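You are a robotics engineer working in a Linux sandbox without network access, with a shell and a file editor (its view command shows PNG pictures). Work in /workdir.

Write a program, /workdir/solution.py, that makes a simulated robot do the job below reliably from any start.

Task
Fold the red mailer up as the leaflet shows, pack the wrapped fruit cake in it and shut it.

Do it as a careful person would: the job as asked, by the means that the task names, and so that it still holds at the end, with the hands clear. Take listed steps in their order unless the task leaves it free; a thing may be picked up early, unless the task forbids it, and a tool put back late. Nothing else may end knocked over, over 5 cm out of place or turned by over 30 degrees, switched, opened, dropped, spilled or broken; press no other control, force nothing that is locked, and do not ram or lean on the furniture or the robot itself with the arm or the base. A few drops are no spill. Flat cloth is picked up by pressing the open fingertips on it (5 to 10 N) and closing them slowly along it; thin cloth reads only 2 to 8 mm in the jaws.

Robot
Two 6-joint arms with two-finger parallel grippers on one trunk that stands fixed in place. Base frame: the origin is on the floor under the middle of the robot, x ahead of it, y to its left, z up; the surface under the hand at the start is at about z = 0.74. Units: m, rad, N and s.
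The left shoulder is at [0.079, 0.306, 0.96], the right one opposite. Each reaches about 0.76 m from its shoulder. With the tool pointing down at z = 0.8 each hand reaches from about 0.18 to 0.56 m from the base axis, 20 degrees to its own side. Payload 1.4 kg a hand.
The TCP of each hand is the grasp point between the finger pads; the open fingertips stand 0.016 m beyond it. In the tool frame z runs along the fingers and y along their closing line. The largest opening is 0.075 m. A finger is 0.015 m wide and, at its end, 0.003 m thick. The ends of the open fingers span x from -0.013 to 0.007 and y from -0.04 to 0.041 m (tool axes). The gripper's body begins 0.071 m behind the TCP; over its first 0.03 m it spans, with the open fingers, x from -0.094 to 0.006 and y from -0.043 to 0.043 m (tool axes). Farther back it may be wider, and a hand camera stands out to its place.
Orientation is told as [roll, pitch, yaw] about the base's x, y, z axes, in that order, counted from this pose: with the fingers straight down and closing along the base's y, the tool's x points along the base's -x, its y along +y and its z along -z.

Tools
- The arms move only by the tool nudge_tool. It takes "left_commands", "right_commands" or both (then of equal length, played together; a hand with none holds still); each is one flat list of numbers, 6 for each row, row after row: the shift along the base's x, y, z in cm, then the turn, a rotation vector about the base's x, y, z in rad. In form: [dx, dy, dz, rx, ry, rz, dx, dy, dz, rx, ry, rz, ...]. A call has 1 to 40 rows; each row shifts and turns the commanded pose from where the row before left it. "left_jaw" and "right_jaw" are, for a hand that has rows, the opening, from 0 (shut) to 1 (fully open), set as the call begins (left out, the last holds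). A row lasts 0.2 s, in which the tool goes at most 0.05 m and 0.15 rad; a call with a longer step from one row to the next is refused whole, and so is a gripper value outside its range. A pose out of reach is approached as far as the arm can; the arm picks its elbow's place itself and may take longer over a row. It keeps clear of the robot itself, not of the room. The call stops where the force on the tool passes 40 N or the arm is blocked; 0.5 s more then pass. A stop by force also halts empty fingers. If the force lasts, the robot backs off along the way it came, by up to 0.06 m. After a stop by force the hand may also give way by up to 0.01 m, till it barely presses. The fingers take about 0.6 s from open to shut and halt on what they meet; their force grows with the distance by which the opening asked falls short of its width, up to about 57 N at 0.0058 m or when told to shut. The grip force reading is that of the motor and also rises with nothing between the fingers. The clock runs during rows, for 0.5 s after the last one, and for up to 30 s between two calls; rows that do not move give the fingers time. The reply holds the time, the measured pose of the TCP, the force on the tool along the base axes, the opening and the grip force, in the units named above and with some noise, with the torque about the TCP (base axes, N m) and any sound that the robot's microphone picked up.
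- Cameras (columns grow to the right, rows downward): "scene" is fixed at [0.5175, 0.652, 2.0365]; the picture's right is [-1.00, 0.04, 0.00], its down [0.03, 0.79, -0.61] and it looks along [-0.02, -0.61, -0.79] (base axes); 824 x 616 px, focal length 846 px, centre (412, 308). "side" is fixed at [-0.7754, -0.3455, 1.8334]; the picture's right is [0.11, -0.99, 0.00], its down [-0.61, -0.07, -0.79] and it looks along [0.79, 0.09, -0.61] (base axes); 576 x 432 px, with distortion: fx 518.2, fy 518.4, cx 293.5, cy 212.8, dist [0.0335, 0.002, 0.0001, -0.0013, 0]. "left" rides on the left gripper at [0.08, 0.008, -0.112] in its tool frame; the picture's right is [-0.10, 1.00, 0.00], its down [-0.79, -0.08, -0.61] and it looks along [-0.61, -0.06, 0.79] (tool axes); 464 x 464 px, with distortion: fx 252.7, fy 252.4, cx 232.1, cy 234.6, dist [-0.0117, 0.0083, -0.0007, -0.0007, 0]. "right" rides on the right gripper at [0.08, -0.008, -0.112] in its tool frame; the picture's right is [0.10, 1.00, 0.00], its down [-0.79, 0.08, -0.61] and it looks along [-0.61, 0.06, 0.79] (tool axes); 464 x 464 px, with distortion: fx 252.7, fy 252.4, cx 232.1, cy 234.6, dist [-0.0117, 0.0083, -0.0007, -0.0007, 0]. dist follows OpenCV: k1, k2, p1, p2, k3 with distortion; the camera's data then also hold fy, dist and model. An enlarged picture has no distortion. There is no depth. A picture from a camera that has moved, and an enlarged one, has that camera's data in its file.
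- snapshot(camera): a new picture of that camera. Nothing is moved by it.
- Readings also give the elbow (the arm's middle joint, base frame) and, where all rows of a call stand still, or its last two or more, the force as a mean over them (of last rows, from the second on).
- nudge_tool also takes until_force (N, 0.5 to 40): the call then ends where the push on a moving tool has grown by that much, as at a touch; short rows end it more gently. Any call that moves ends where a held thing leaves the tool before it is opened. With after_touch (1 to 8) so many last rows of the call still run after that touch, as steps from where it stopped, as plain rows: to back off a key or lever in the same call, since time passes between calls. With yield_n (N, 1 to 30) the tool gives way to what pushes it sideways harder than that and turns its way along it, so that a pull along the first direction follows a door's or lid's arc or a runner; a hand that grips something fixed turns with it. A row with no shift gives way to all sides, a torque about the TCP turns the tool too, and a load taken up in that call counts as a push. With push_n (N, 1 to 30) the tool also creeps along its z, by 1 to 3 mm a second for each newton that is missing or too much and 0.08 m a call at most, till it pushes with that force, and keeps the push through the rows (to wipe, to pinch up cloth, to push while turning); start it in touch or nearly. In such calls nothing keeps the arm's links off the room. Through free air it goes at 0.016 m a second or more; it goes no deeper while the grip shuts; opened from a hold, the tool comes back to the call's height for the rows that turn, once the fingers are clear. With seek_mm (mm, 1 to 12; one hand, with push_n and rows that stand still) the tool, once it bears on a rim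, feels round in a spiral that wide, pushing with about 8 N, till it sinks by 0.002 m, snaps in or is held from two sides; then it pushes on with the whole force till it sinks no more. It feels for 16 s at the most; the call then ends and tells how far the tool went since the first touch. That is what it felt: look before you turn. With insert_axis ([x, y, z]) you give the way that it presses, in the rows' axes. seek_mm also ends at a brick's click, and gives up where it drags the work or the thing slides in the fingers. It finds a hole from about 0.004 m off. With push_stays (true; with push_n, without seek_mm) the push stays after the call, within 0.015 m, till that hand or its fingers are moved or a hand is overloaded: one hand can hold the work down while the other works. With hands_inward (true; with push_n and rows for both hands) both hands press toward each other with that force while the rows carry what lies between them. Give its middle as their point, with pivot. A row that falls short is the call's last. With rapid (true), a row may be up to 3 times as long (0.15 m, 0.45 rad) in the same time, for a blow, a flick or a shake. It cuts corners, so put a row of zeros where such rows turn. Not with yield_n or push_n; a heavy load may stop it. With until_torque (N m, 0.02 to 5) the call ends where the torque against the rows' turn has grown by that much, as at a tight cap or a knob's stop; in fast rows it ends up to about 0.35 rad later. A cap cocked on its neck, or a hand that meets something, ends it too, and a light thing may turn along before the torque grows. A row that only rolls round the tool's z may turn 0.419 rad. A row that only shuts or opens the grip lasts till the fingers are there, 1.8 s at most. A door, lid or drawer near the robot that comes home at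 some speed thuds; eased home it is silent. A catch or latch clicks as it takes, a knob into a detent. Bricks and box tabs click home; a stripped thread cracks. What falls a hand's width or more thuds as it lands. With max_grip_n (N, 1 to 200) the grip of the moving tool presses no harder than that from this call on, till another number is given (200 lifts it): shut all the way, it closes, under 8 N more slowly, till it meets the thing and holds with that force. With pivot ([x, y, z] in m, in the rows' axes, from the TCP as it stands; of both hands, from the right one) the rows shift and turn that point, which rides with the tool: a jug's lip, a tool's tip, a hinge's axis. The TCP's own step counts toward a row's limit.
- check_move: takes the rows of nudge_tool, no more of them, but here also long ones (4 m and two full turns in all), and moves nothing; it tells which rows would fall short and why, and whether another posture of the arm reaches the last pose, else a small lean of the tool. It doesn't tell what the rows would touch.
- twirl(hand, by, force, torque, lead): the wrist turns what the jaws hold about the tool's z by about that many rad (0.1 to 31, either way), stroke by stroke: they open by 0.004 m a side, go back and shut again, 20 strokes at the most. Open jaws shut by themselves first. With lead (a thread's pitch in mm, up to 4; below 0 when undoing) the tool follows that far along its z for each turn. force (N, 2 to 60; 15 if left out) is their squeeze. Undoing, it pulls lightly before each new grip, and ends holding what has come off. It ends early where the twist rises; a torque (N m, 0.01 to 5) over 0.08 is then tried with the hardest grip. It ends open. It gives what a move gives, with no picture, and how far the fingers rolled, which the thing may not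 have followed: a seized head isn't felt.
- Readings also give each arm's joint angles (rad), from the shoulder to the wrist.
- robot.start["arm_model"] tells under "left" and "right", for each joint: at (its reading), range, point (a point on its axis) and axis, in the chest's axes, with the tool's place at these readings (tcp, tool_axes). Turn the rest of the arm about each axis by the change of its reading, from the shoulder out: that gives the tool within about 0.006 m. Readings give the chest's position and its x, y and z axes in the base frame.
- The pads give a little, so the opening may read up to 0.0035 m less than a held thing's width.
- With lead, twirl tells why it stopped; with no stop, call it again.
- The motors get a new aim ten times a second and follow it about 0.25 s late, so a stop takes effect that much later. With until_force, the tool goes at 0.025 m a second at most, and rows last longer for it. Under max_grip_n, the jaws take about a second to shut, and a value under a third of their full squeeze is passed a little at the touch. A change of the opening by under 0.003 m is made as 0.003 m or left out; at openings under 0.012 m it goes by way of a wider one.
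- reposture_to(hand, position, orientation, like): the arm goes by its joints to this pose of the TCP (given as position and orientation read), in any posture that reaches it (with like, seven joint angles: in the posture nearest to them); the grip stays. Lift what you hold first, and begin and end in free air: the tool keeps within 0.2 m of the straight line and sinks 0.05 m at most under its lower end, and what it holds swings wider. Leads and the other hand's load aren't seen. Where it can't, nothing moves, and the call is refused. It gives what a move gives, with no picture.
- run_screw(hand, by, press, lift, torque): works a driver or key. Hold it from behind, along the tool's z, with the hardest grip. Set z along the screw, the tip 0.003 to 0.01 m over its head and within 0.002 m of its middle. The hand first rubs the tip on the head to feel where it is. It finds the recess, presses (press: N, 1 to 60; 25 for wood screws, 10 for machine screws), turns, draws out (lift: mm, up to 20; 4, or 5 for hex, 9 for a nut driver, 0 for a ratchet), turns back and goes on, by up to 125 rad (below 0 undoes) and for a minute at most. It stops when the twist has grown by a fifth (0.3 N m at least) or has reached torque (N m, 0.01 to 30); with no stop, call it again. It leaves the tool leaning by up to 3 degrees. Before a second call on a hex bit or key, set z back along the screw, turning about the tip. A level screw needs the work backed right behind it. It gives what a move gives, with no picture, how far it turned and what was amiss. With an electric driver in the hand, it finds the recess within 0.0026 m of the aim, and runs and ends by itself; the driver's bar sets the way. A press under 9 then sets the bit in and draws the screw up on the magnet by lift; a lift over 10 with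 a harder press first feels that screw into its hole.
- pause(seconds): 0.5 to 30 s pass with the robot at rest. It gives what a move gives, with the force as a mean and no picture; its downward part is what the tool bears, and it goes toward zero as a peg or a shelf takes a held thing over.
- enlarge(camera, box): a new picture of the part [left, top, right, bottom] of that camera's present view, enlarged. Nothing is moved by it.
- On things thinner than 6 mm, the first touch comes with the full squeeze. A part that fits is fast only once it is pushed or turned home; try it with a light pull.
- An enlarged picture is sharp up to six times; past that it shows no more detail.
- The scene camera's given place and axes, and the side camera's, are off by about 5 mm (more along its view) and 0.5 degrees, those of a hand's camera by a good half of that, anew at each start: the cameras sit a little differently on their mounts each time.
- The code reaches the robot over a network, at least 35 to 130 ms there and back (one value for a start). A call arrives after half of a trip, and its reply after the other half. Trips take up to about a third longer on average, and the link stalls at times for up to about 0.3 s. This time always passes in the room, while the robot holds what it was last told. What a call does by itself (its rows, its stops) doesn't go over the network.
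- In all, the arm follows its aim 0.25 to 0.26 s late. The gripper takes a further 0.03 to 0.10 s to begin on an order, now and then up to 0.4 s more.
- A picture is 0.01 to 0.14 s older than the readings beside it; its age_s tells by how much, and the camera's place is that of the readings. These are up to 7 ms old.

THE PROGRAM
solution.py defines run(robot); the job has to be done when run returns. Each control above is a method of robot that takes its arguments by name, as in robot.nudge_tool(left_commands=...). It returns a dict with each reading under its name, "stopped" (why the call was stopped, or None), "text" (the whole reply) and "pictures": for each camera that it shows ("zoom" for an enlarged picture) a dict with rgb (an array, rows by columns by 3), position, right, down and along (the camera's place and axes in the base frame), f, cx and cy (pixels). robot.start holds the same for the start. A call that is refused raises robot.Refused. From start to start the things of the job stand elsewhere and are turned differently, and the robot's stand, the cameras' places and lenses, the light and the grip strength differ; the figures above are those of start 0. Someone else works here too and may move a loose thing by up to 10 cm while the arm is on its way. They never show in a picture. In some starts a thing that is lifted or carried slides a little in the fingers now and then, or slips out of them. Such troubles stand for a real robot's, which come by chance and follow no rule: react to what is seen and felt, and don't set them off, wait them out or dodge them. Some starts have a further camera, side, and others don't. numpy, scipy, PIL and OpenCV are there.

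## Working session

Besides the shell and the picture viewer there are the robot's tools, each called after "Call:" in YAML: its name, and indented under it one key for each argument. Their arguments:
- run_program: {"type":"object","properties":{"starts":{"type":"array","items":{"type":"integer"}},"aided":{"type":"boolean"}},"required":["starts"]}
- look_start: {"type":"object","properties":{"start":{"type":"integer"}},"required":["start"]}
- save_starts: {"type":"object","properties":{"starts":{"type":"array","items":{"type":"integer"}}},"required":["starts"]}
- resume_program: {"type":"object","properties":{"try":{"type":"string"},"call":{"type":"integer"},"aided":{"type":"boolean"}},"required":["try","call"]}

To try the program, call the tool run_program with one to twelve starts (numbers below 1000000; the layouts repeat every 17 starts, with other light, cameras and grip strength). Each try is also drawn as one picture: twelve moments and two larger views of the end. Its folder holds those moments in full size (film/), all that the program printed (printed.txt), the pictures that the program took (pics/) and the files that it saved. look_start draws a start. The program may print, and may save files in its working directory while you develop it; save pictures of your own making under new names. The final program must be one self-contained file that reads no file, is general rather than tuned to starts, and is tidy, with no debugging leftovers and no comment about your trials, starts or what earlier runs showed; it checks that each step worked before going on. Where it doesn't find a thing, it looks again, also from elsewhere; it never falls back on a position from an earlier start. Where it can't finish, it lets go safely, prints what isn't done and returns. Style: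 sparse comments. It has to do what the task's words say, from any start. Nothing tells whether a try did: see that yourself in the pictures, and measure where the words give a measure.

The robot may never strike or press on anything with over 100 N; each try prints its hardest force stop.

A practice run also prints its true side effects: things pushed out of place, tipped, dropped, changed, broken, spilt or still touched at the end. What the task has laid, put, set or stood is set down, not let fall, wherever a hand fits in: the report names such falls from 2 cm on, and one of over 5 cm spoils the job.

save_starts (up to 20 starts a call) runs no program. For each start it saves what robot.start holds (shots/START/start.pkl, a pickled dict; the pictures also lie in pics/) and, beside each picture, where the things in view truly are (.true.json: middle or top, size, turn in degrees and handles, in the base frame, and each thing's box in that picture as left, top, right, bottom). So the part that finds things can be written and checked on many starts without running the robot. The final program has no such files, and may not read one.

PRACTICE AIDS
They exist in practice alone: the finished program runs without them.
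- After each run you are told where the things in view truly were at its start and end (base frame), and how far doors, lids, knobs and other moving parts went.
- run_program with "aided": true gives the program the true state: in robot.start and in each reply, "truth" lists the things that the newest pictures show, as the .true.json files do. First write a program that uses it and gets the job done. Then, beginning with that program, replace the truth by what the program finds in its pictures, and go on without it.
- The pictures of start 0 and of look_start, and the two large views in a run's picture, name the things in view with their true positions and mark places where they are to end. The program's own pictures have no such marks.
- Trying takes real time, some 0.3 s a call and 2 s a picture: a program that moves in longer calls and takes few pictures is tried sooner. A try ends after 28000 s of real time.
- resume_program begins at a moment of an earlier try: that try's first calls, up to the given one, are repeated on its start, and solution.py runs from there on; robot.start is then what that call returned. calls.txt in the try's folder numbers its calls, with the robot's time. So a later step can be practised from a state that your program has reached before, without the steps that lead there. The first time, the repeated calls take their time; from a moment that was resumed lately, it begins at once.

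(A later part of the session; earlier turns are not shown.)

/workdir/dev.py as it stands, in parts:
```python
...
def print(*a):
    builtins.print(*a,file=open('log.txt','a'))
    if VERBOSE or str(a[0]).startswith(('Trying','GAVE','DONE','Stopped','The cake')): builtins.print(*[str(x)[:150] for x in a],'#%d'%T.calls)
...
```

Call:
run_program:
  starts: [137,121,122,123,124,654321]

```text
start 137: the program ran to its end; ended at 1309 s after 683 calls; force stops 0; side effects: none; picture: runs/099_start137/film.png
truly, at the start (base frame, m): red mailer middle [0.358, -0.214, 0.741], turned -143.0 degrees; wrapped fruit cake middle [0.609, -0.036, 0.759], turned 161.0 degrees; red mailer inside top [0.361, -0.217, 0.743], turned -143.0 degrees; red mailer right outer wall middle [0.247, -0.299, 0.741], turned to 0.0 degrees (shut 90.0, open 0.0); red mailer right wall top middle [0.219, -0.32, 0.742], turned to 0.0 degrees (shut 90.0, open 0.0); red mailer right inner wall middle [0.192, -0.341, 0.742], turned to 0.0 degrees (shut 90.0, open 0.0); red mailer right back ear middle [0.309, -0.367, 0.742], turned to 0.0 degrees (shut 90.0, open 0.0); red mailer right front ear middle [0.198, -0.221, 0.741], turned to 0.0 degrees (shut 90.0, open 0.0); red mailer back wall middle [0.415, -0.288, 0.742], turned to 0.0 degrees (shut 90.0, open 0.0); red mailer front wall middle [0.302, -0.14, 0.741], turned to 0.0 degrees (shut 90.0, open 0.0); red mailer right lid wing middle [0.375, -0.434, 0.742], turned to 0.0 degrees (shut 90.0, open 0.0); red mailer lid middle [0.47, -0.361, 0.742], turned to -0.0 degrees (shut 90.0, open 0.0); red mailer left outer wall middle [0.47, -0.129, 0.741], turned to 0.0 degrees (shut 90.0, open 0.0); red mailer left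 back ear middle [0.519, -0.207, 0.742], turned to 0.0 degrees (shut 90.0, open 0.0); red mailer left front ear middle [0.408, -0.061, 0.741], turned to 0.0 degrees (shut 90.0, open 0.0); red mailer tuck flap middle [0.524, -0.431, 0.741], turned to 0.0 degrees (shut 90.0, open 0.0)
truly, at the end (base frame, m): red mailer middle [0.389, -0.08, 0.741], turned -90.0 degrees; wrapped fruit cake middle [0.392, -0.074, 0.762], turned 90.0 degrees; red mailer inside top [0.393, -0.08, 0.743], turned -90.0 degrees; red mailer right wall top middle [0.388, -0.185, 0.804], turned to 92.2 degrees (shut 90.0, open 0.0); red mailer left wall top middle [0.389, 0.025, 0.804], turned to 91.4 degrees (shut 90.0, open 0.0); red mailer right lid wing middle [0.388, -0.176, 0.78], turned to 93.1 degrees (shut 90.0, open 0.0); red mailer right outer wall middle [0.388, -0.189, 0.773], turned to 89.6 degrees (shut 90.0, open 0.0); red mailer left lid wing middle [0.39, 0.017, 0.78], turned to 89.0 degrees (shut 90.0, open 0.0); red mailer left outer wall middle [0.389, 0.028, 0.773], turned to 89.6 degrees (shut 90.0, open 0.0); red mailer right back ear middle [0.422, -0.185, 0.771], turned to 89.6 degrees (shut 90.0, open 0.0); red mailer right inner wall middle [0.388, -0.182, 0.773], turned to 87.2 degrees (shut 90.0, open 0.0); red mailer left back ear middle [0.423, 0.025, 0.771], turned to 89.5 degrees (shut 90.0, open 0.0); red mailer left inner wall middle [0.389, 0.021, 0.773], turned to 88.0 degrees (shut 90.0, open 0.0); red mailer left front ear middle [0.355, 0.025, 0.772], turned to 89.5 degrees (shut 90.0, open 0.0); red mailer lid middle [0.39, -0.08, 0.803], turned to 90.3 degrees (shut 90.0, open 0.0); red mailer back wall middle [0.45, -0.081, 0.773], turned to 90.7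 degrees (shut 90.0, open 0.0)
truly, parts that move: red mailer right outer wall turns from 90 (shut) to 0 (open) degrees: 0 at the start, -0.5 to 90.4 on the way, 89.6 at the end; red mailer right wall top turns from 90 (shut) to 0 (open) degrees: 0 at the start, -0.6 to 99 on the way, 92.2 at the end; red mailer right inner wall turns from 90 (shut) to 0 (open) degrees: 0 at the start, -0.5 to 109.9 on the way, 87.2 at the end; red mailer right back ear turns from 90 (shut) to 0 (open) degrees: 0 at the start, -34.4 to 150.5 on the way, 89.6 at the end; red mailer right front ear turns from 90 (shut) to 0 (open) degrees: 0 at the start, -23.1 to 155 on the way, 89.5 at the end; red mailer back wall turns from 90 (shut) to 0 (open) degrees: 0 at the start, -0.1 to 149.6 on the way, 90.7 at the end; red mailer front wall turns from 90 (shut) to 0 (open) degrees: 0 at the start, 0 to 144.7 on the way, 89.7 at the end; red mailer right lid wing turns from 90 (shut) to 0 (open) degrees: 0 at the start, -0.5 to 156.8 on the way, 93.1 at the end
The cake is packed and the mailer is shut.

start 121: the program ran to its end; ended at 1279 s after 667 calls; force stops 0; side effects: none; picture: runs/099_start121/film.png
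truly, at the start (base frame, m): red mailer middle [0.37, -0.065, 0.741], turned -117.0 degrees; wrapped fruit cake middle [0.632, 0.167, 0.759], turned 20.0 degrees; red mailer inside top [0.374, -0.066, 0.743], turned -117.0 degrees; red mailer left front ear middle [0.35, 0.095, 0.741], turned to -0.0 degrees (shut 90.0, open 0.0); red mailer right outer wall middle [0.306, -0.189, 0.741], turned to 0.0 degrees (shut 90.0, open 0.0); red mailer front wall middle [0.288, -0.022, 0.741], turned to 0.0 degrees (shut 90.0, open 0.0); red mailer right front ear middle [0.228, -0.14, 0.741], turned to -0.0 degrees (shut 90.0, open 0.0); red mailer right wall top middle [0.29, -0.22, 0.741], turned to 0.0 degrees (shut 90.0, open 0.0); red mailer left inner wall middle [0.466, 0.121, 0.741], turned to 0.0 degrees (shut 90.0, open 0.0); red mailer left wall top middle [0.451, 0.091, 0.741], turned to 0.0 degrees (shut 90.0, open 0.0); red mailer back wall middle [0.453, -0.107, 0.741], turned to -0.0 degrees (shut 90.0, open 0.0); red mailer right back ear middle [0.391, -0.224, 0.741], turned to 0.0 degrees (shut 90.0, open 0.0); red mailer left outer wall middle [0.435, 0.06, 0.741], turned to 0.0 degrees (shut 90.0, open 0.0); red mailer right inner wall middle [0.275, -0.251, 0.741], turned to 0.0 degrees (shut 90.0, open 0.0); red mailer right lid wing middle [0.48, -0.257, 0.741], turned to 0.0 degrees (shut 90.0, open 0.0); red mailer lid middle [0.534, -0.149, 0.741], turned to -0.0 degrees (shut 90.0, open 0.0)
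truly, at the end (base frame, m): red mailer middle [0.404, 0.053, 0.741], turned -89.0 degrees; wrapped fruit cake middle [0.406, 0.059, 0.762], turned -89.0 degrees; red mailer inside top [0.408, 0.053, 0.743], turned -89.0 degrees; red mailer right wall top middle [0.406, -0.052, 0.804], turned to 93.5 degrees (shut 90.0, open 0.0); red mailer left wall top middle [0.403, 0.158, 0.805], turned to 89.9 degrees (shut 90.0, open 0.0); red mailer right lid wing middle [0.406, -0.044, 0.779], turned to 89.9 degrees (shut 90.0, open 0.0); red mailer right outer wall middle [0.406, -0.056, 0.773], turned to 89.6 degrees (shut 90.0, open 0.0); red mailer left lid wing middle [0.403, 0.15, 0.779], turned to 89.1 degrees (shut 90.0, open 0.0); red mailer left outer wall middle [0.403, 0.162, 0.773], turned to 89.6 degrees (shut 90.0, open 0.0); red mailer right back ear middle [0.439, -0.052, 0.771], turned to 89.6 degrees (shut 90.0, open 0.0); red mailer right inner wall middle [0.406, -0.048, 0.773], turned to 85.9 degrees (shut 90.0, open 0.0); red mailer left back ear middle [0.436, 0.159, 0.771], turned to 89.6 degrees (shut 90.0, open 0.0); red mailer left inner wall middle [0.403, 0.154, 0.774], turned to 89.5 degrees (shut 90.0, open 0.0); red mailer right front ear middle [0.371, -0.053, 0.772], turned to 89.5 degrees (shut 90.0, open 0.0); red mailer left front ear middle [0.369, 0.158, 0.772], turned to 89.5 degrees (shut 90.0, open 0.0); red mailer lid middle [0.405, 0.053, 0.802], turned to 91.1 degrees (shut 90.0, open 0.0)
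truly, parts that move: red mailer left front ear turns from 90 (shut) to 0 (open) degrees: -0 at the start, -5.7 to 146.7 on the way, 89.5 at the end; red mailer right outer wall turns from 90 (shut) to 0 (open) degrees: 0 at the start, -0.3 to 90.4 on the way, 89.6 at the end; red mailer front wall turns from 90 (shut) to 0 (open) degrees: 0 at the start, 0 to 137.6 on the way, 89.3 at the end; red mailer right front ear turns from 90 (shut) to 0 (open) degrees: -0 at the start, -5.7 to 156 on the way, 89.5 at the end; red mailer right wall top turns from 90 (shut) to 0 (open) degrees: 0 at the start, -0.5 to 98.9 on the way, 93.5 at the end; red mailer left inner wall turns from 90 (shut) to 0 (open) degrees: 0 at the start, 0 to 109.2 on the way, 89.5 at the end; red mailer left wall top turns from 90 (shut) to 0 (open) degrees: 0 at the start, -0.1 to 99.2 on the way, 89.9 at the end; red mailer back wall turns from 90 (shut) to 0 (open) degrees: -0 at the start, -0 to 149.2 on the way, 91.1 at the end
The cake is packed and the mailer is shut.

start 122: the program ran to its end; ended at 1248 s after 659 calls; force stops 0; side effects: none; picture: runs/099_start122/film.png
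truly, at the start (base frame, m): red mailer middle [0.341, -0.158, 0.741], turned -166.0 degrees; wrapped fruit cake middle [0.635, 0.112, 0.759], turned 115.0 degrees; red mailer inside top [0.342, -0.162, 0.743], turned -166.0 degrees; red mailer back wall middle [0.364, -0.248, 0.741], turned to -0.0 degrees (shut 90.0, open 0.0); red mailer right back ear middle [0.235, -0.279, 0.741], turned to 0.0 degrees (shut 90.0, open 0.0); red mailer right outer wall middle [0.205, -0.192, 0.741], turned to 0.0 degrees (shut 90.0, open 0.0); red mailer right lid wing middle [0.27, -0.367, 0.741], turned to 0.0 degrees (shut 90.0, open 0.0); red mailer lid middle [0.386, -0.337, 0.741], turned to -0.0 degrees (shut 90.0, open 0.0); red mailer right wall top middle [0.171, -0.201, 0.741], turned to 0.0 degrees (shut 90.0, open 0.0); red mailer right inner wall middle [0.138, -0.209, 0.741], turned to 0.0 degrees (shut 90.0, open 0.0); red mailer right front ear middle [0.19, -0.102, 0.741], turned to -0.0 degrees (shut 90.0, open 0.0); red mailer front wall middle [0.318, -0.068, 0.741], turned to 0.0 degrees (shut 90.0, open 0.0); red mailer left back ear middle [0.492, -0.214, 0.741], turned to 0.0 degrees (shut 90.0, open 0.0); red mailer tuck flap middle [0.408, -0.422, 0.741], turned to -0.0 degrees (shut 90.0, open 0.0); red mailer left lid wing middle [0.503, -0.308, 0.741], turned to 0.0 degrees (shut 90.0, open 0.0); red mailer left outer wall middle [0.476, -0.123, 0.741], turned to 0.0 degrees (shut 90.0, open 0.0)
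truly, at the end (base frame, m): red mailer middle [0.392, -0.072, 0.741], turned -98.0 degrees; wrapped fruit cake middle [0.396, -0.069, 0.762], turned 82.0 degrees; red mailer inside top [0.396, -0.072, 0.743], turned -98.0 degrees; red mailer right wall top middle [0.378, -0.176, 0.804], turned to 92.4 degrees (shut 90.0, open 0.0); red mailer left wall top middle [0.406, 0.032, 0.804], turned to 92.2 degrees (shut 90.0, open 0.0); red mailer left lid wing middle [0.405, 0.025, 0.78], turned to 89.0 degrees (shut 90.0, open 0.0); red mailer right lid wing middle [0.379, -0.168, 0.78], turned to 90.8 degrees (shut 90.0, open 0.0); red mailer right outer wall middle [0.378, -0.179, 0.773], turned to 89.6 degrees (shut 90.0, open 0.0); red mailer left outer wall middle [0.407, 0.036, 0.773], turned to 89.6 degrees (shut 90.0, open 0.0); red mailer left back ear middle [0.44, 0.028, 0.771], turned to 89.6 degrees (shut 90.0, open 0.0); red mailer right inner wall middle [0.379, -0.172, 0.773], turned to 87.0 degrees (shut 90.0, open 0.0); red mailer left inner wall middle [0.406, 0.029, 0.773], turned to 87.2 degrees (shut 90.0, open 0.0); red mailer left front ear middle [0.372, 0.037, 0.772], turned to 89.5 degrees (shut 90.0, open 0.0); red mailer lid middle [0.393, -0.072, 0.803], turned to 90.3 degrees (shut 90.0, open 0.0); red mailer back wall middle [0.453, -0.08, 0.773], turned to 90.9 degrees (shut 90.0, open 0.0); red mailer tuck flap middle [0.334, -0.064, 0.774], turned to 89.3 degrees (shut 90.0, open 0.0)
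truly, parts that move: red mailer back wall turns from 90 (shut) to 0 (open) degrees: -0 at the start, -0 to 148.4 on the way, 90.9 at the end; red mailer right back ear turns from 90 (shut) to 0 (open) degrees: 0 at the start, -29.2 to 147.9 on the way, 89.6 at the end; red mailer right outer wall turns from 90 (shut) to 0 (open) degrees: 0 at the start, -0.3 to 90.4 on the way, 89.6 at the end; red mailer right lid wing turns from 90 (shut) to 0 (open) degrees: 0 at the start, -0.5 to 153.3 on the way, 90.8 at the end; red mailer lid turns from 90 (shut) to 0 (open) degrees: -0 at the start, -28.2 to 90.3 on the way, 90.3 at the end; red mailer right wall top turns from 90 (shut) to 0 (open) degrees: 0 at the start, -0.6 to 98.9 on the way, 92.4 at the end; red mailer right inner wall turns from 90 (shut) to 0 (open) degrees: 0 at the start, 0 to 105.4 on the way, 87 at the end; red mailer right front ear turns from 90 (shut) to 0 (open) degrees: -0 at the start, -6.7 to 156.5 on the way, 89.5 at the end
The cake is packed and the mailer is shut.

start 123: the program ran to its end; ended at 1382 s after 736 calls; force stops 0; side effects: none; picture: runs/099_start123/film.png
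truly, at the start (base frame, m): red mailer middle [0.393, -0.225, 0.741], turned -137.0 degrees; wrapped fruit cake middle [0.688, -0.159, 0.759], turned 73.0 degrees; red mailer inside top [0.395, -0.228, 0.743], turned -137.0 degrees; red mailer right wall top middle [0.265, -0.344, 0.741], turned to 0.0 degrees (shut 90.0, open 0.0); red mailer right outer wall middle [0.29, -0.321, 0.741], turned to 0.0 degrees (shut 90.0, open 0.0); red mailer right inner wall middle [0.239, -0.368, 0.741], turned to 0.0 degrees (shut 90.0, open 0.0); red mailer right back ear middle [0.358, -0.383, 0.741], turned to 0.0 degrees (shut 90.0, open 0.0); red mailer right front ear middle [0.233, -0.248, 0.741], turned to -0.0 degrees (shut 90.0, open 0.0); red mailer front wall middle [0.33, -0.157, 0.741], turned to 0.0 degrees (shut 90.0, open 0.0); red mailer left front ear middle [0.427, -0.068, 0.741], turned to -0.0 degrees (shut 90.0, open 0.0); red mailer right lid wing middle [0.431, -0.443, 0.741], turned to 0.0 degrees (shut 90.0, open 0.0); red mailer back wall middle [0.456, -0.294, 0.741], turned to -0.0 degrees (shut 90.0, open 0.0); red mailer lid middle [0.518, -0.36, 0.741], turned to -0.0 degrees (shut 90.0, open 0.0); red mailer left outer wall middle [0.495, -0.13, 0.741], turned to 0.0 degrees (shut 90.0, open 0.0); red mailer left wall top middle [0.521, -0.106, 0.741], turned to 0.0 degrees (shut 90.0, open 0.0); leaflet middle [0.296, -0.687, 0.873], turned -138.0 degrees
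truly, at the end (base frame, m): red mailer middle [0.418, -0.108, 0.741], turned -88.0 degrees; wrapped fruit cake middle [0.423, -0.107, 0.762], turned -88.0 degrees; red mailer inside top [0.422, -0.108, 0.743], turned -88.0 degrees; red mailer left wall top middle [0.414, -0.003, 0.804], turned to 93.2 degrees (shut 90.0, open 0.0); red mailer right wall top middle [0.421, -0.213, 0.804], turned to 92.0 degrees (shut 90.0, open 0.0); red mailer left outer wall middle [0.413, 0.0, 0.773], turned to 89.6 degrees (shut 90.0, open 0.0); red mailer left lid wing middle [0.414, -0.012, 0.779], turned to 92.4 degrees (shut 90.0, open 0.0); red mailer left back ear middle [0.447, -0.002, 0.771], turned to 89.6 degrees (shut 90.0, open 0.0); red mailer left inner wall middle [0.414, -0.007, 0.773], turned to 86.1 degrees (shut 90.0, open 0.0); red mailer right outer wall middle [0.422, -0.217, 0.773], turned to 89.6 degrees (shut 90.0, open 0.0); red mailer right lid wing middle [0.422, -0.205, 0.779], turned to 90.3 degrees (shut 90.0, open 0.0); red mailer right back ear middle [0.455, -0.212, 0.771], turned to 89.6 degrees (shut 90.0, open 0.0); red mailer right inner wall middle [0.421, -0.21, 0.773], turned to 87.4 degrees (shut 90.0, open 0.0); red mailer left front ear middle [0.379, -0.005, 0.772], turned to 89.5 degrees (shut 90.0, open 0.0); red mailer right front ear middle [0.387, -0.215, 0.772], turned to 89.5 degrees (shut 90.0, open 0.0); red mailer lid middle [0.418, -0.108, 0.802], turned to 91.2 degrees (shut 90.0, open 0.0)
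truly, parts that move: red mailer right wall top turns from 90 (shut) to 0 (open) degrees: 0 at the start, -0.6 to 99.2 on the way, 92 at the end; red mailer right outer wall turns from 90 (shut) to 0 (open) degrees: 0 at the start, -0.3 to 90.4 on the way, 89.6 at the end; red mailer right inner wall turns from 90 (shut) to 0 (open) degrees: 0 at the start, 0 to 109.4 on the way, 87.4 at the end; red mailer right back ear turns from 90 (shut) to 0 (open) degrees: 0 at the start, -35 to 151.7 on the way, 89.6 at the end; red mailer right front ear turns from 90 (shut) to 0 (open) degrees: -0 at the start, -22.5 to 154.2 on the way, 89.5 at the end; red mailer front wall turns from 90 (shut) to 0 (open) degrees: 0 at the start, 0 to 144.5 on the way, 89.5 at the end; red mailer left front ear turns from 90 (shut) to 0 (open) degrees: -0 at the start, -22.5 to 153.3 on the way, 89.5 at the end; red mailer right lid wing turns from 90 (shut) to 0 (open) degrees: 0 at the start, -0.6 to 152.4 on the way, 90.3 at the end
The cake is packed and the mailer is shut.

start 124: the program ran to its end; ended at 1307 s after 713 calls; force stops 0; side effects: none; picture: runs/099_start124/film.png
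truly, at the start (base frame, m): red mailer middle [0.3, -0.205, 0.741], turned -136.0 degrees; wrapped fruit cake middle [0.687, 0.043, 0.759], turned -79.0 degrees; red mailer inside top [0.303, -0.208, 0.743], turned -136.0 degrees; red mailer back wall middle [0.365, -0.273, 0.741], turned to -0.0 degrees (shut 90.0, open 0.0); red mailer right back ear middle [0.268, -0.363, 0.741], turned to 0.0 degrees (shut 90.0, open 0.0); red mailer lid middle [0.428, -0.339, 0.741], turned to -0.0 degrees (shut 90.0, open 0.0); red mailer right lid wing middle [0.341, -0.423, 0.741], turned to 0.0 degrees (shut 90.0, open 0.0); red mailer right outer wall middle [0.199, -0.302, 0.741], turned to 0.0 degrees (shut 90.0, open 0.0); red mailer right wall top middle [0.174, -0.326, 0.741], turned to 0.0 degrees (shut 90.0, open 0.0); red mailer right inner wall middle [0.149, -0.349, 0.741], turned to 0.0 degrees (shut 90.0, open 0.0); red mailer front wall middle [0.236, -0.138, 0.741], turned to 0.0 degrees (shut 90.0, open 0.0); red mailer left back ear middle [0.459, -0.18, 0.741], turned to 0.0 degrees (shut 90.0, open 0.0); red mailer right front ear middle [0.141, -0.23, 0.741], turned to -0.0 degrees (shut 90.0, open 0.0); red mailer tuck flap middle [0.488, -0.402, 0.741], turned to -0.0 degrees (shut 90.0, open 0.0); red mailer left lid wing middle [0.515, -0.256, 0.741], turned to 0.0 degrees (shut 90.0, open 0.0); red mailer left outer wall middle [0.402, -0.109, 0.741], turned to 0.0 degrees (shut 90.0, open 0.0)
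truly, at the end (base frame, m): red mailer middle [0.399, -0.073, 0.741], turned -93.0 degrees; wrapped fruit cake middle [0.401, -0.071, 0.762], turned -94.0 degrees; red mailer inside top [0.403, -0.073, 0.743], turned -93.0 degrees; red mailer right wall top middle [0.393, -0.178, 0.804], turned to 91.7 degrees (shut 90.0, open 0.0); red mailer left wall top middle [0.406, 0.032, 0.804], turned to 90.5 degrees (shut 90.0, open 0.0); red mailer right lid wing middle [0.394, -0.169, 0.779], turned to 91.4 degrees (shut 90.0, open 0.0); red mailer right outer wall middle [0.393, -0.181, 0.773], turned to 89.6 degrees (shut 90.0, open 0.0); red mailer right back ear middle [0.427, -0.18, 0.771], turned to 89.6 degrees (shut 90.0, open 0.0); red mailer right inner wall middle [0.394, -0.174, 0.773], turned to 87.6 degrees (shut 90.0, open 0.0); red mailer left lid wing middle [0.405, 0.024, 0.779], turned to 89.0 degrees (shut 90.0, open 0.0); red mailer left outer wall middle [0.406, 0.036, 0.773], turned to 89.6 degrees (shut 90.0, open 0.0); red mailer left back ear middle [0.439, 0.03, 0.771], turned to 89.6 degrees (shut 90.0, open 0.0); red mailer left inner wall middle [0.405, 0.028, 0.773], turned to 88.9 degrees (shut 90.0, open 0.0); red mailer left front ear middle [0.371, 0.034, 0.772], turned to 89.5 degrees (shut 90.0, open 0.0); red mailer lid middle [0.4, -0.073, 0.803], turned to 90.9 degrees (shut 90.0, open 0.0); red mailer back wall middle [0.46, -0.076, 0.773], turned to 91.0 degrees (shut 90.0, open 0.0)
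truly, parts that move: red mailer back wall turns from 90 (shut) to 0 (open) degrees: -0 at the start, -0.1 to 150.2 on the way, 91 at the end; red mailer right back ear turns from 90 (shut) to 0 (open) degrees: 0 at the start, -36.7 to 151.9 on the way, 89.6 at the end; red mailer lid turns from 90 (shut) to 0 (open) degrees: -0 at the start, -26.8 to 90.9 on the way, 90.9 at the end; red mailer right lid wing turns from 90 (shut) to 0 (open) degrees: 0 at the start, -0.6 to 154.1 on the way, 91.4 at the end; red mailer right outer wall turns from 90 (shut) to 0 (open) degrees: 0 at the start, -0.4 to 90.4 on the way, 89.6 at the end; red mailer right wall top turns from 90 (shut) to 0 (open) degrees: 0 at the start, -0.7 to 99.3 on the way, 91.7 at the end; red mailer right inner wall turns from 90 (shut) to 0 (open) degrees: 0 at the start, 0 to 110.2 on the way, 87.6 at the end; red mailer front wall turns from 90 (shut) to 0 (open) degrees: 0 at the start, 0 to 137.7 on the way, 89.4 at the end
Trying again: stopped in row 6 (left hand): the held thing left the tool; the commanded pose is now the measured one
The cake is packed and the mailer is shut.

start 654321: the program ran to its end; ended at 1293 s after 689 calls; force stops 0; side effects: none; picture: runs/099_start654321/film.png
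truly, at the start (base frame, m): red mailer middle [0.315, -0.165, 0.741], turned -131.0 degrees; wrapped fruit cake middle [0.61, 0.103, 0.759], turned -93.0 degrees; red mailer inside top [0.318, -0.168, 0.743], turned -131.0 degrees; red mailer back wall middle [0.386, -0.226, 0.741], turned to -0.0 degrees (shut 90.0, open 0.0); red mailer right back ear middle [0.298, -0.325, 0.741], turned to 0.0 degrees (shut 90.0, open 0.0); red mailer right outer wall middle [0.224, -0.271, 0.741], turned to 0.0 degrees (shut 90.0, open 0.0); red mailer right wall top middle [0.201, -0.297, 0.741], turned to 0.0 degrees (shut 90.0, open 0.0); red mailer lid middle [0.455, -0.285, 0.741], turned to -0.0 degrees (shut 90.0, open 0.0); red mailer front wall middle [0.245, -0.104, 0.741], turned to 0.0 degrees (shut 90.0, open 0.0); red mailer right lid wing middle [0.377, -0.377, 0.741], turned to 0.0 degrees (shut 90.0, open 0.0); red mailer right front ear middle [0.159, -0.205, 0.741], turned to -0.0 degrees (shut 90.0, open 0.0); red mailer right inner wall middle [0.179, -0.323, 0.741], turned to 0.0 degrees (shut 90.0, open 0.0); red mailer left back ear middle [0.471, -0.125, 0.741], turned to 0.0 degrees (shut 90.0, open 0.0); red mailer left outer wall middle [0.407, -0.059, 0.741], turned to 0.0 degrees (shut 90.0, open 0.0); red mailer left lid wing middle [0.534, -0.195, 0.741], turned to 0.0 degrees (shut 90.0, open 0.0); red mailer left wall top middle [0.43, -0.033, 0.741], turned to 0.0 degrees (shut 90.0, open 0.0)
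truly, at the end (base frame, m): red mailer middle [0.393, 0.002, 0.741], turned -90.0 degrees; wrapped fruit cake middle [0.396, 0.003, 0.762], turned -90.0 degrees; red mailer inside top [0.397, 0.002, 0.743], turned -90.0 degrees; red mailer right wall top middle [0.393, -0.103, 0.804], turned to 91.8 degrees (shut 90.0, open 0.0); red mailer left wall top middle [0.393, 0.108, 0.805], turned to 90.0 degrees (shut 90.0, open 0.0); red mailer right lid wing middle [0.394, -0.094, 0.78], turned to 91.0 degrees (shut 90.0, open 0.0); red mailer left lid wing middle [0.394, 0.1, 0.78], turned to 89.0 degrees (shut 90.0, open 0.0); red mailer right outer wall middle [0.393, -0.106, 0.773], turned to 89.6 degrees (shut 90.0, open 0.0); red mailer left outer wall middle [0.393, 0.111, 0.773], turned to 89.6 degrees (shut 90.0, open 0.0); red mailer right inner wall middle [0.393, -0.099, 0.773], turned to 87.5 degrees (shut 90.0, open 0.0); red mailer left inner wall middle [0.393, 0.104, 0.773], turned to 89.4 degrees (shut 90.0, open 0.0); red mailer left back ear middle [0.427, 0.108, 0.771], turned to 89.5 degrees (shut 90.0, open 0.0); red mailer left front ear middle [0.359, 0.108, 0.772], turned to 89.5 degrees (shut 90.0, open 0.0); red mailer lid middle [0.394, 0.002, 0.803], turned to 90.5 degrees (shut 90.0, open 0.0); red mailer back wall middle [0.454, 0.002, 0.773], turned to 90.7 degrees (shut 90.0, open 0.0); red mailer tuck flap middle [0.335, 0.002, 0.774], turned to 89.1 degrees (shut 90.0, open 0.0)
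truly, parts that move: red mailer back wall turns from 90 (shut) to 0 (open) degrees: -0 at the start, -0.1 to 149.3 on the way, 90.7 at the end; red mailer right back ear turns from 90 (shut) to 0 (open) degrees: 0 at the start, -33.4 to 152.1 on the way, 89.6 at the end; red mailer right outer wall turns from 90 (shut) to 0 (open) degrees: 0 at the start, -0.2 to 90.4 on the way, 89.6 at the end; red mailer right wall top turns from 90 (shut) to 0 (open) degrees: 0 at the start, -0.6 to 99.1 on the way, 91.8 at the end; red mailer lid turns from 90 (shut) to 0 (open) degrees: -0 at the start, -28.1 to 90.5 on the way, 90.5 at the end; red mailer front wall turns from 90 (shut) to 0 (open) degrees: 0 at the start, 0 to 138.6 on the way, 89.6 at the end; red mailer right lid wing turns from 90 (shut) to 0 (open) degrees: 0 at the start, -0.5 to 153.5 on the way, 91 at the end; red mailer right front ear turns from 90 (shut) to 0 (open) degrees: -0 at the start, -7.9 to 156.7 on the way, 89.5 at the end
The cake is packed and the mailer is shut.
```

```bash
cd /workdir; ls runs/098_start114 runs/098_start114/film; ls runs/098_start114/pics | tail -8; cat runs/09[789]*/printed.txt | sort | uniq -c
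```

```text
runs/098_start114:
calls.txt
film
film.png
pics
printed.txt
solution.py

runs/098_start114/film:
00_0s.png
01_44s.png
02_97s.png
03_137s.png
04_199s.png
05_313s.png
06_442s.png
07_699s.png
08_818s.png
09_959s.png
10_1183s.png
11_1311s.png
752_left.json
752_left.png
753_right.json
753_right.png
756_left.json
756_left.png
757_right.json
757_right.png
     18 The cake is packed and the mailer is shut.
      1 Trying again: stopped in row 6 (left hand): the held thing left the tool; the commanded pose is now the measured one
```

```bash
cd /workdir && python3 - <<'E'
import cv2,glob,numpy as np
ims=[]
for d in sorted(glob.glob('runs/09[789]_*')):
    best=None
    for p in sorted(glob.glob(d+'/pics/*.png'),key=lambda p:int(p.split('/')[-1].split('_')[0]))[-2:]:
        im=cv2.imread(p); f=im.astype(float); b,g,r=cv2.split(f/(f.sum(2,keepdims=True)+20)); m=np.uint8(r-2*g+b>0.2)
        n,l,st,c=cv2.connectedComponentsWithStats(m); k=1+st[1:,4].argmax()
        if best is None or st[k,4]>best[0]: best=(st[k,4],im,c[k])
    _,im,c=best; c=np.clip(c,110,354).astype(int); im=cv2.resize(im[c[1]-110:c[1]+110,c[0]-110:c[0]+110],(260,260),interpolation=cv2.INTER_CUBIC)
    cv2.putText(im,d.split('start')[1],(4,20),0,.7,(0,255,255),2); ims.append(im)
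cv2.imwrite('v/m.png',np.vstack([np.hstack(ims[k:k+6]) for k in range(0,18,6)]))
E
grep -n -i "left the tool" runs/099_start124/calls.txt | cut -c1-250; head -3 runs/099_start124/calls.txt | cut -c1-200; cmp solution.py runs/099_start124/solution.py && echo identical
```

```text
1 1.7 s nudge_tool
2 3.4 s nudge_tool
3 3.5 s snapshot
identical
```

View /workdir/v/m.png

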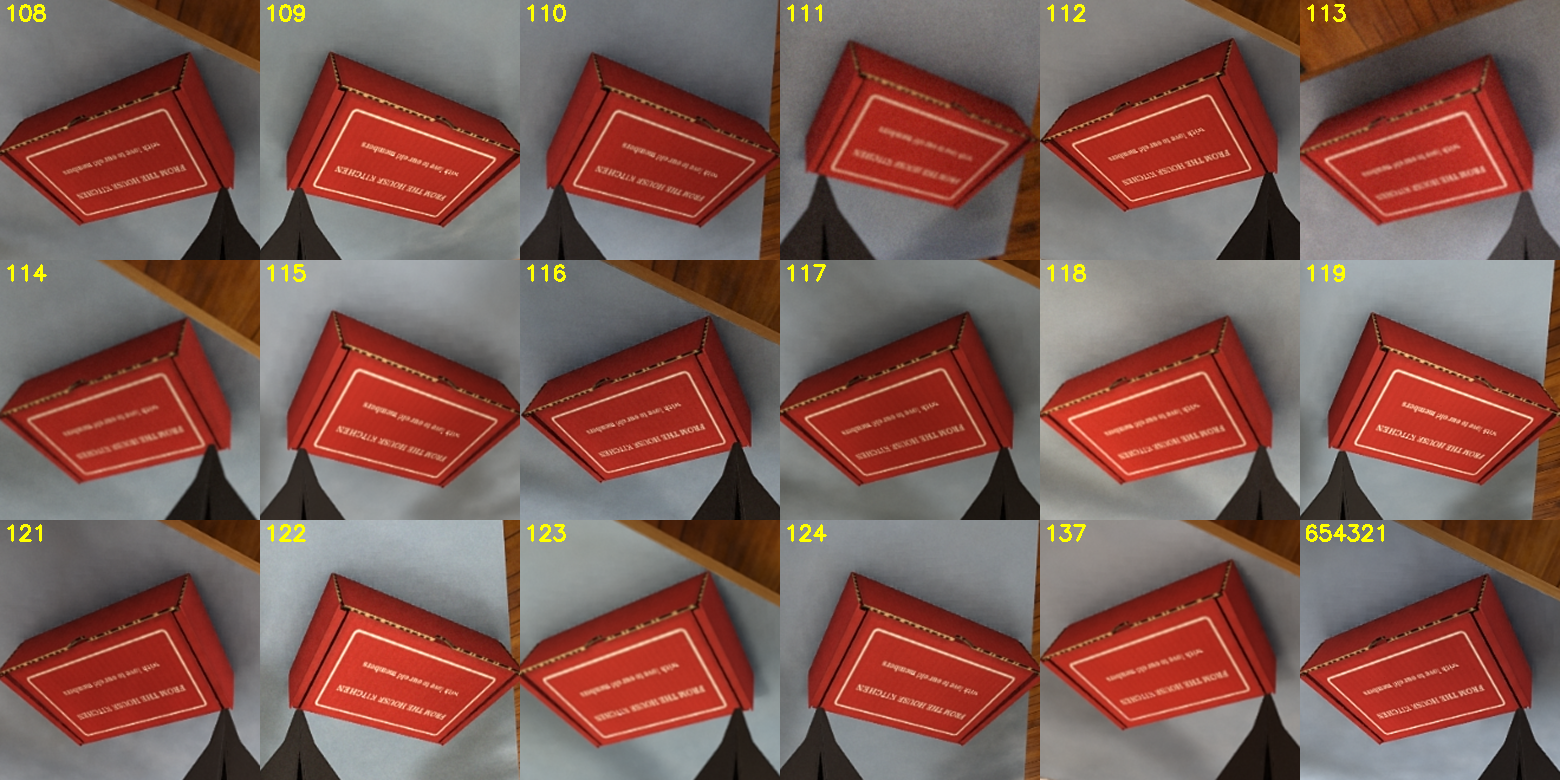

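View /workdir/runs/099_start124/film.png

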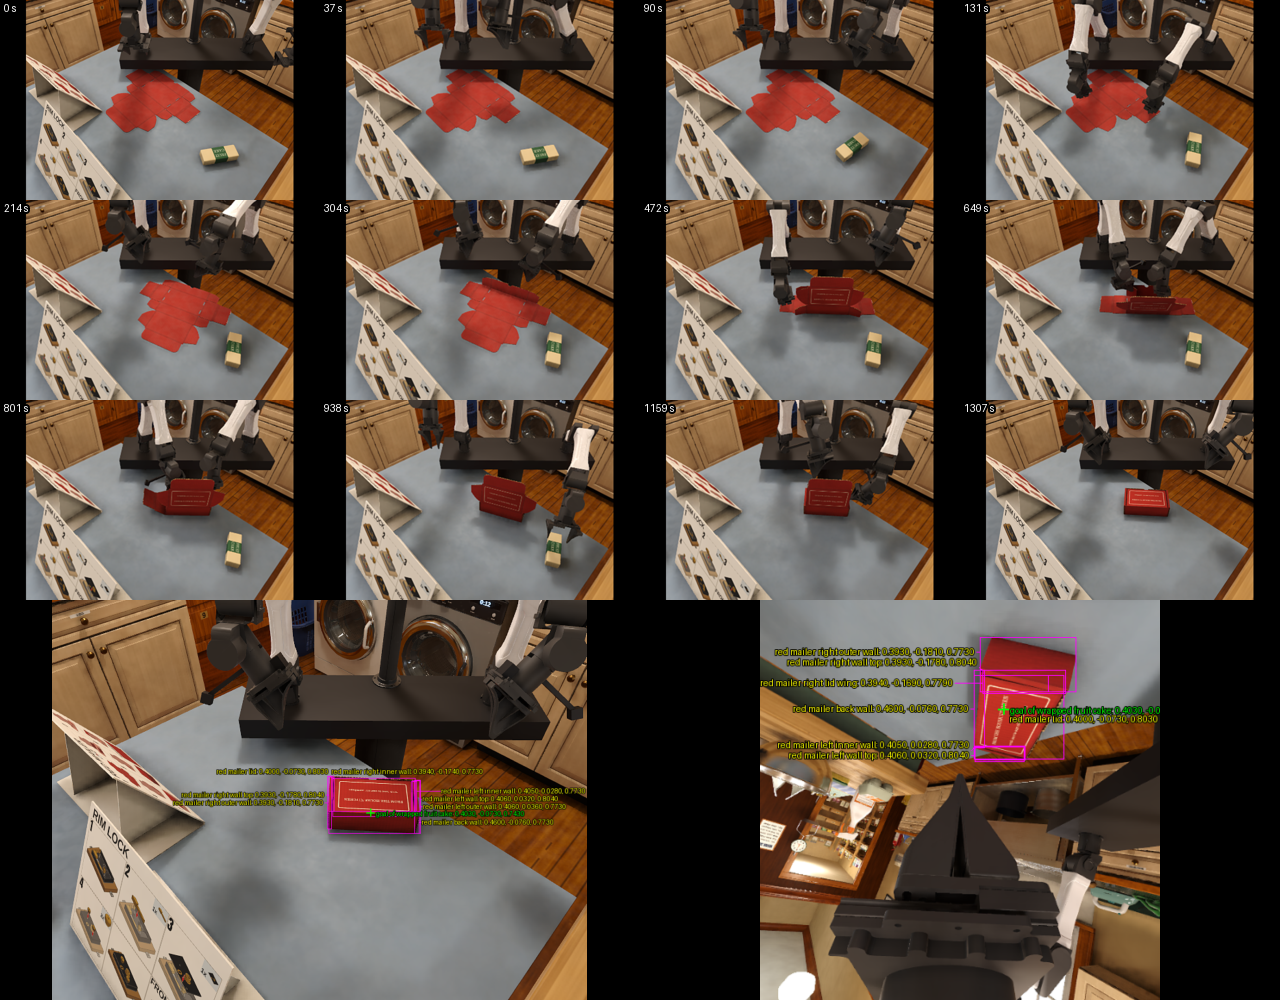

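```bash
cd /workdir && python3 - <<'E'
import glob,cv2,numpy as np
L=[l.split() for l in open('runs/099_start124/calls.txt')]
names=[l[3] for l in L]
single=[i for i in range(1,len(L)-1) if names[i]=='snapshot' and names[i-1]!='snapshot' and names[i+1]!='snapshot']
print([(L[i][0],L[i][1]) for i in single])
for i in range(len(L)):
    if 75<float(L[i][1])<135 or 925<float(L[i][1])<1010: print(L[i][0],L[i][1],L[i][3][:4],end=' | ')
E
```

```text
[('10', '13.8'), ('12', '16.0'), ('14', '18.4'), ('16', '23.8'), ('19', '30.6'), ('21', '34.2'), ('23', '36.6'), ('25', '38.4'), ('34', '58.1'), ('59', '94.1'), ('128', '201.5'), ('130', '203.4'), ('132', '207.2'), ('134', '209.2'), ('136', '214.4'), ('138', '216.6'), ('140', '219.8'), ('144', '226.4'), ('146', '228.4'), ('148', '232.2'), ('150', '234.2'), ('152', '239.5'), ('154', '241.7'), ('156', '244.8'), ('514', '938.1'), ('538', '977.9'), ('540', '979.5')]
45 75.7 nudg | 46 75.7 snap | 47 75.9 snap | 48 77.8 nudg | 49 77.9 snap | 50 78.1 snap | 51 79.6 nudg | 52 82.8 nudg | 53 82.9 snap | 54 83.1 snap | 55 86.0 nudg | 56 90.5 nudg | 57 92.5 nudg | 58 94.0 nudg | 59 94.1 snap | 60 96.0 nudg | 61 99.6 nudg | 62 102.9 nudg | 63 104.3 nudg | 64 105.9 nudg | 65 107.0 nudg | 66 109.8 nudg | 67 112.6 nudg | 68 113.8 nudg | 69 113.8 snap | 70 114.0 snap | 71 116.0 nudg | 72 116.0 snap | 73 116.2 snap | 74 117.7 nudg | 75 120.9 nudg | 76 121.0 snap | 77 121.2 snap | 78 124.2 nudg | 79 129.1 nudg | 80 129.8 nudg | 81 131.4 nudg | 82 132.8 nudg | 83 133.6 nudg | 507 926.6 nudg | 508 926.7 snap | 509 926.9 snap | 510 929.8 nudg | 511 933.6 nudg | 512 936.5 nudg | 513 938.1 nudg | 514 938.1 snap | 515 939.9 nudg | 516 943.7 nudg | 517 945.5 nudg | 518 947.1 nudg | 519 948.7 nudg | 520 950.0 nudg | 521 951.8 nudg | 522 954.6 nudg | 523 957.4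 nudg | 524 958.5 nudg | 525 958.6 snap | 526 958.8 snap | 527 960.7 nudg | 528 960.7 snap | 529 960.9 snap | 530 962.4 nudg | 531 965.6 nudg | 532 965.6 snap | 533 965.8 snap | 534 968.7 nudg | 535 973.5 nudg | 536 976.2 nudg | 537 977.8 nudg | 538 977.9 snap | 539 979.4 nudg | 540 979.5 snap | 541 981.2 nudg | 542 984.8 nudg | 543 991.4 nudg | 544 993.0 nudg | 545 994.5 nudg | 546 995.9 nudg | 547 997.1 nudg | 548 998.9 nudg | 549 1001.6 nudg | 550 1002.8 nudg | 551 1002.9 snap | 552 1003.0 snap | 553 1004.9 nudg | 554 1005.0 snap | 555 1005.2 snap | 556 1006.6 nudg | 557 1009.8 nudg | 558 1009.9 snap | 
```

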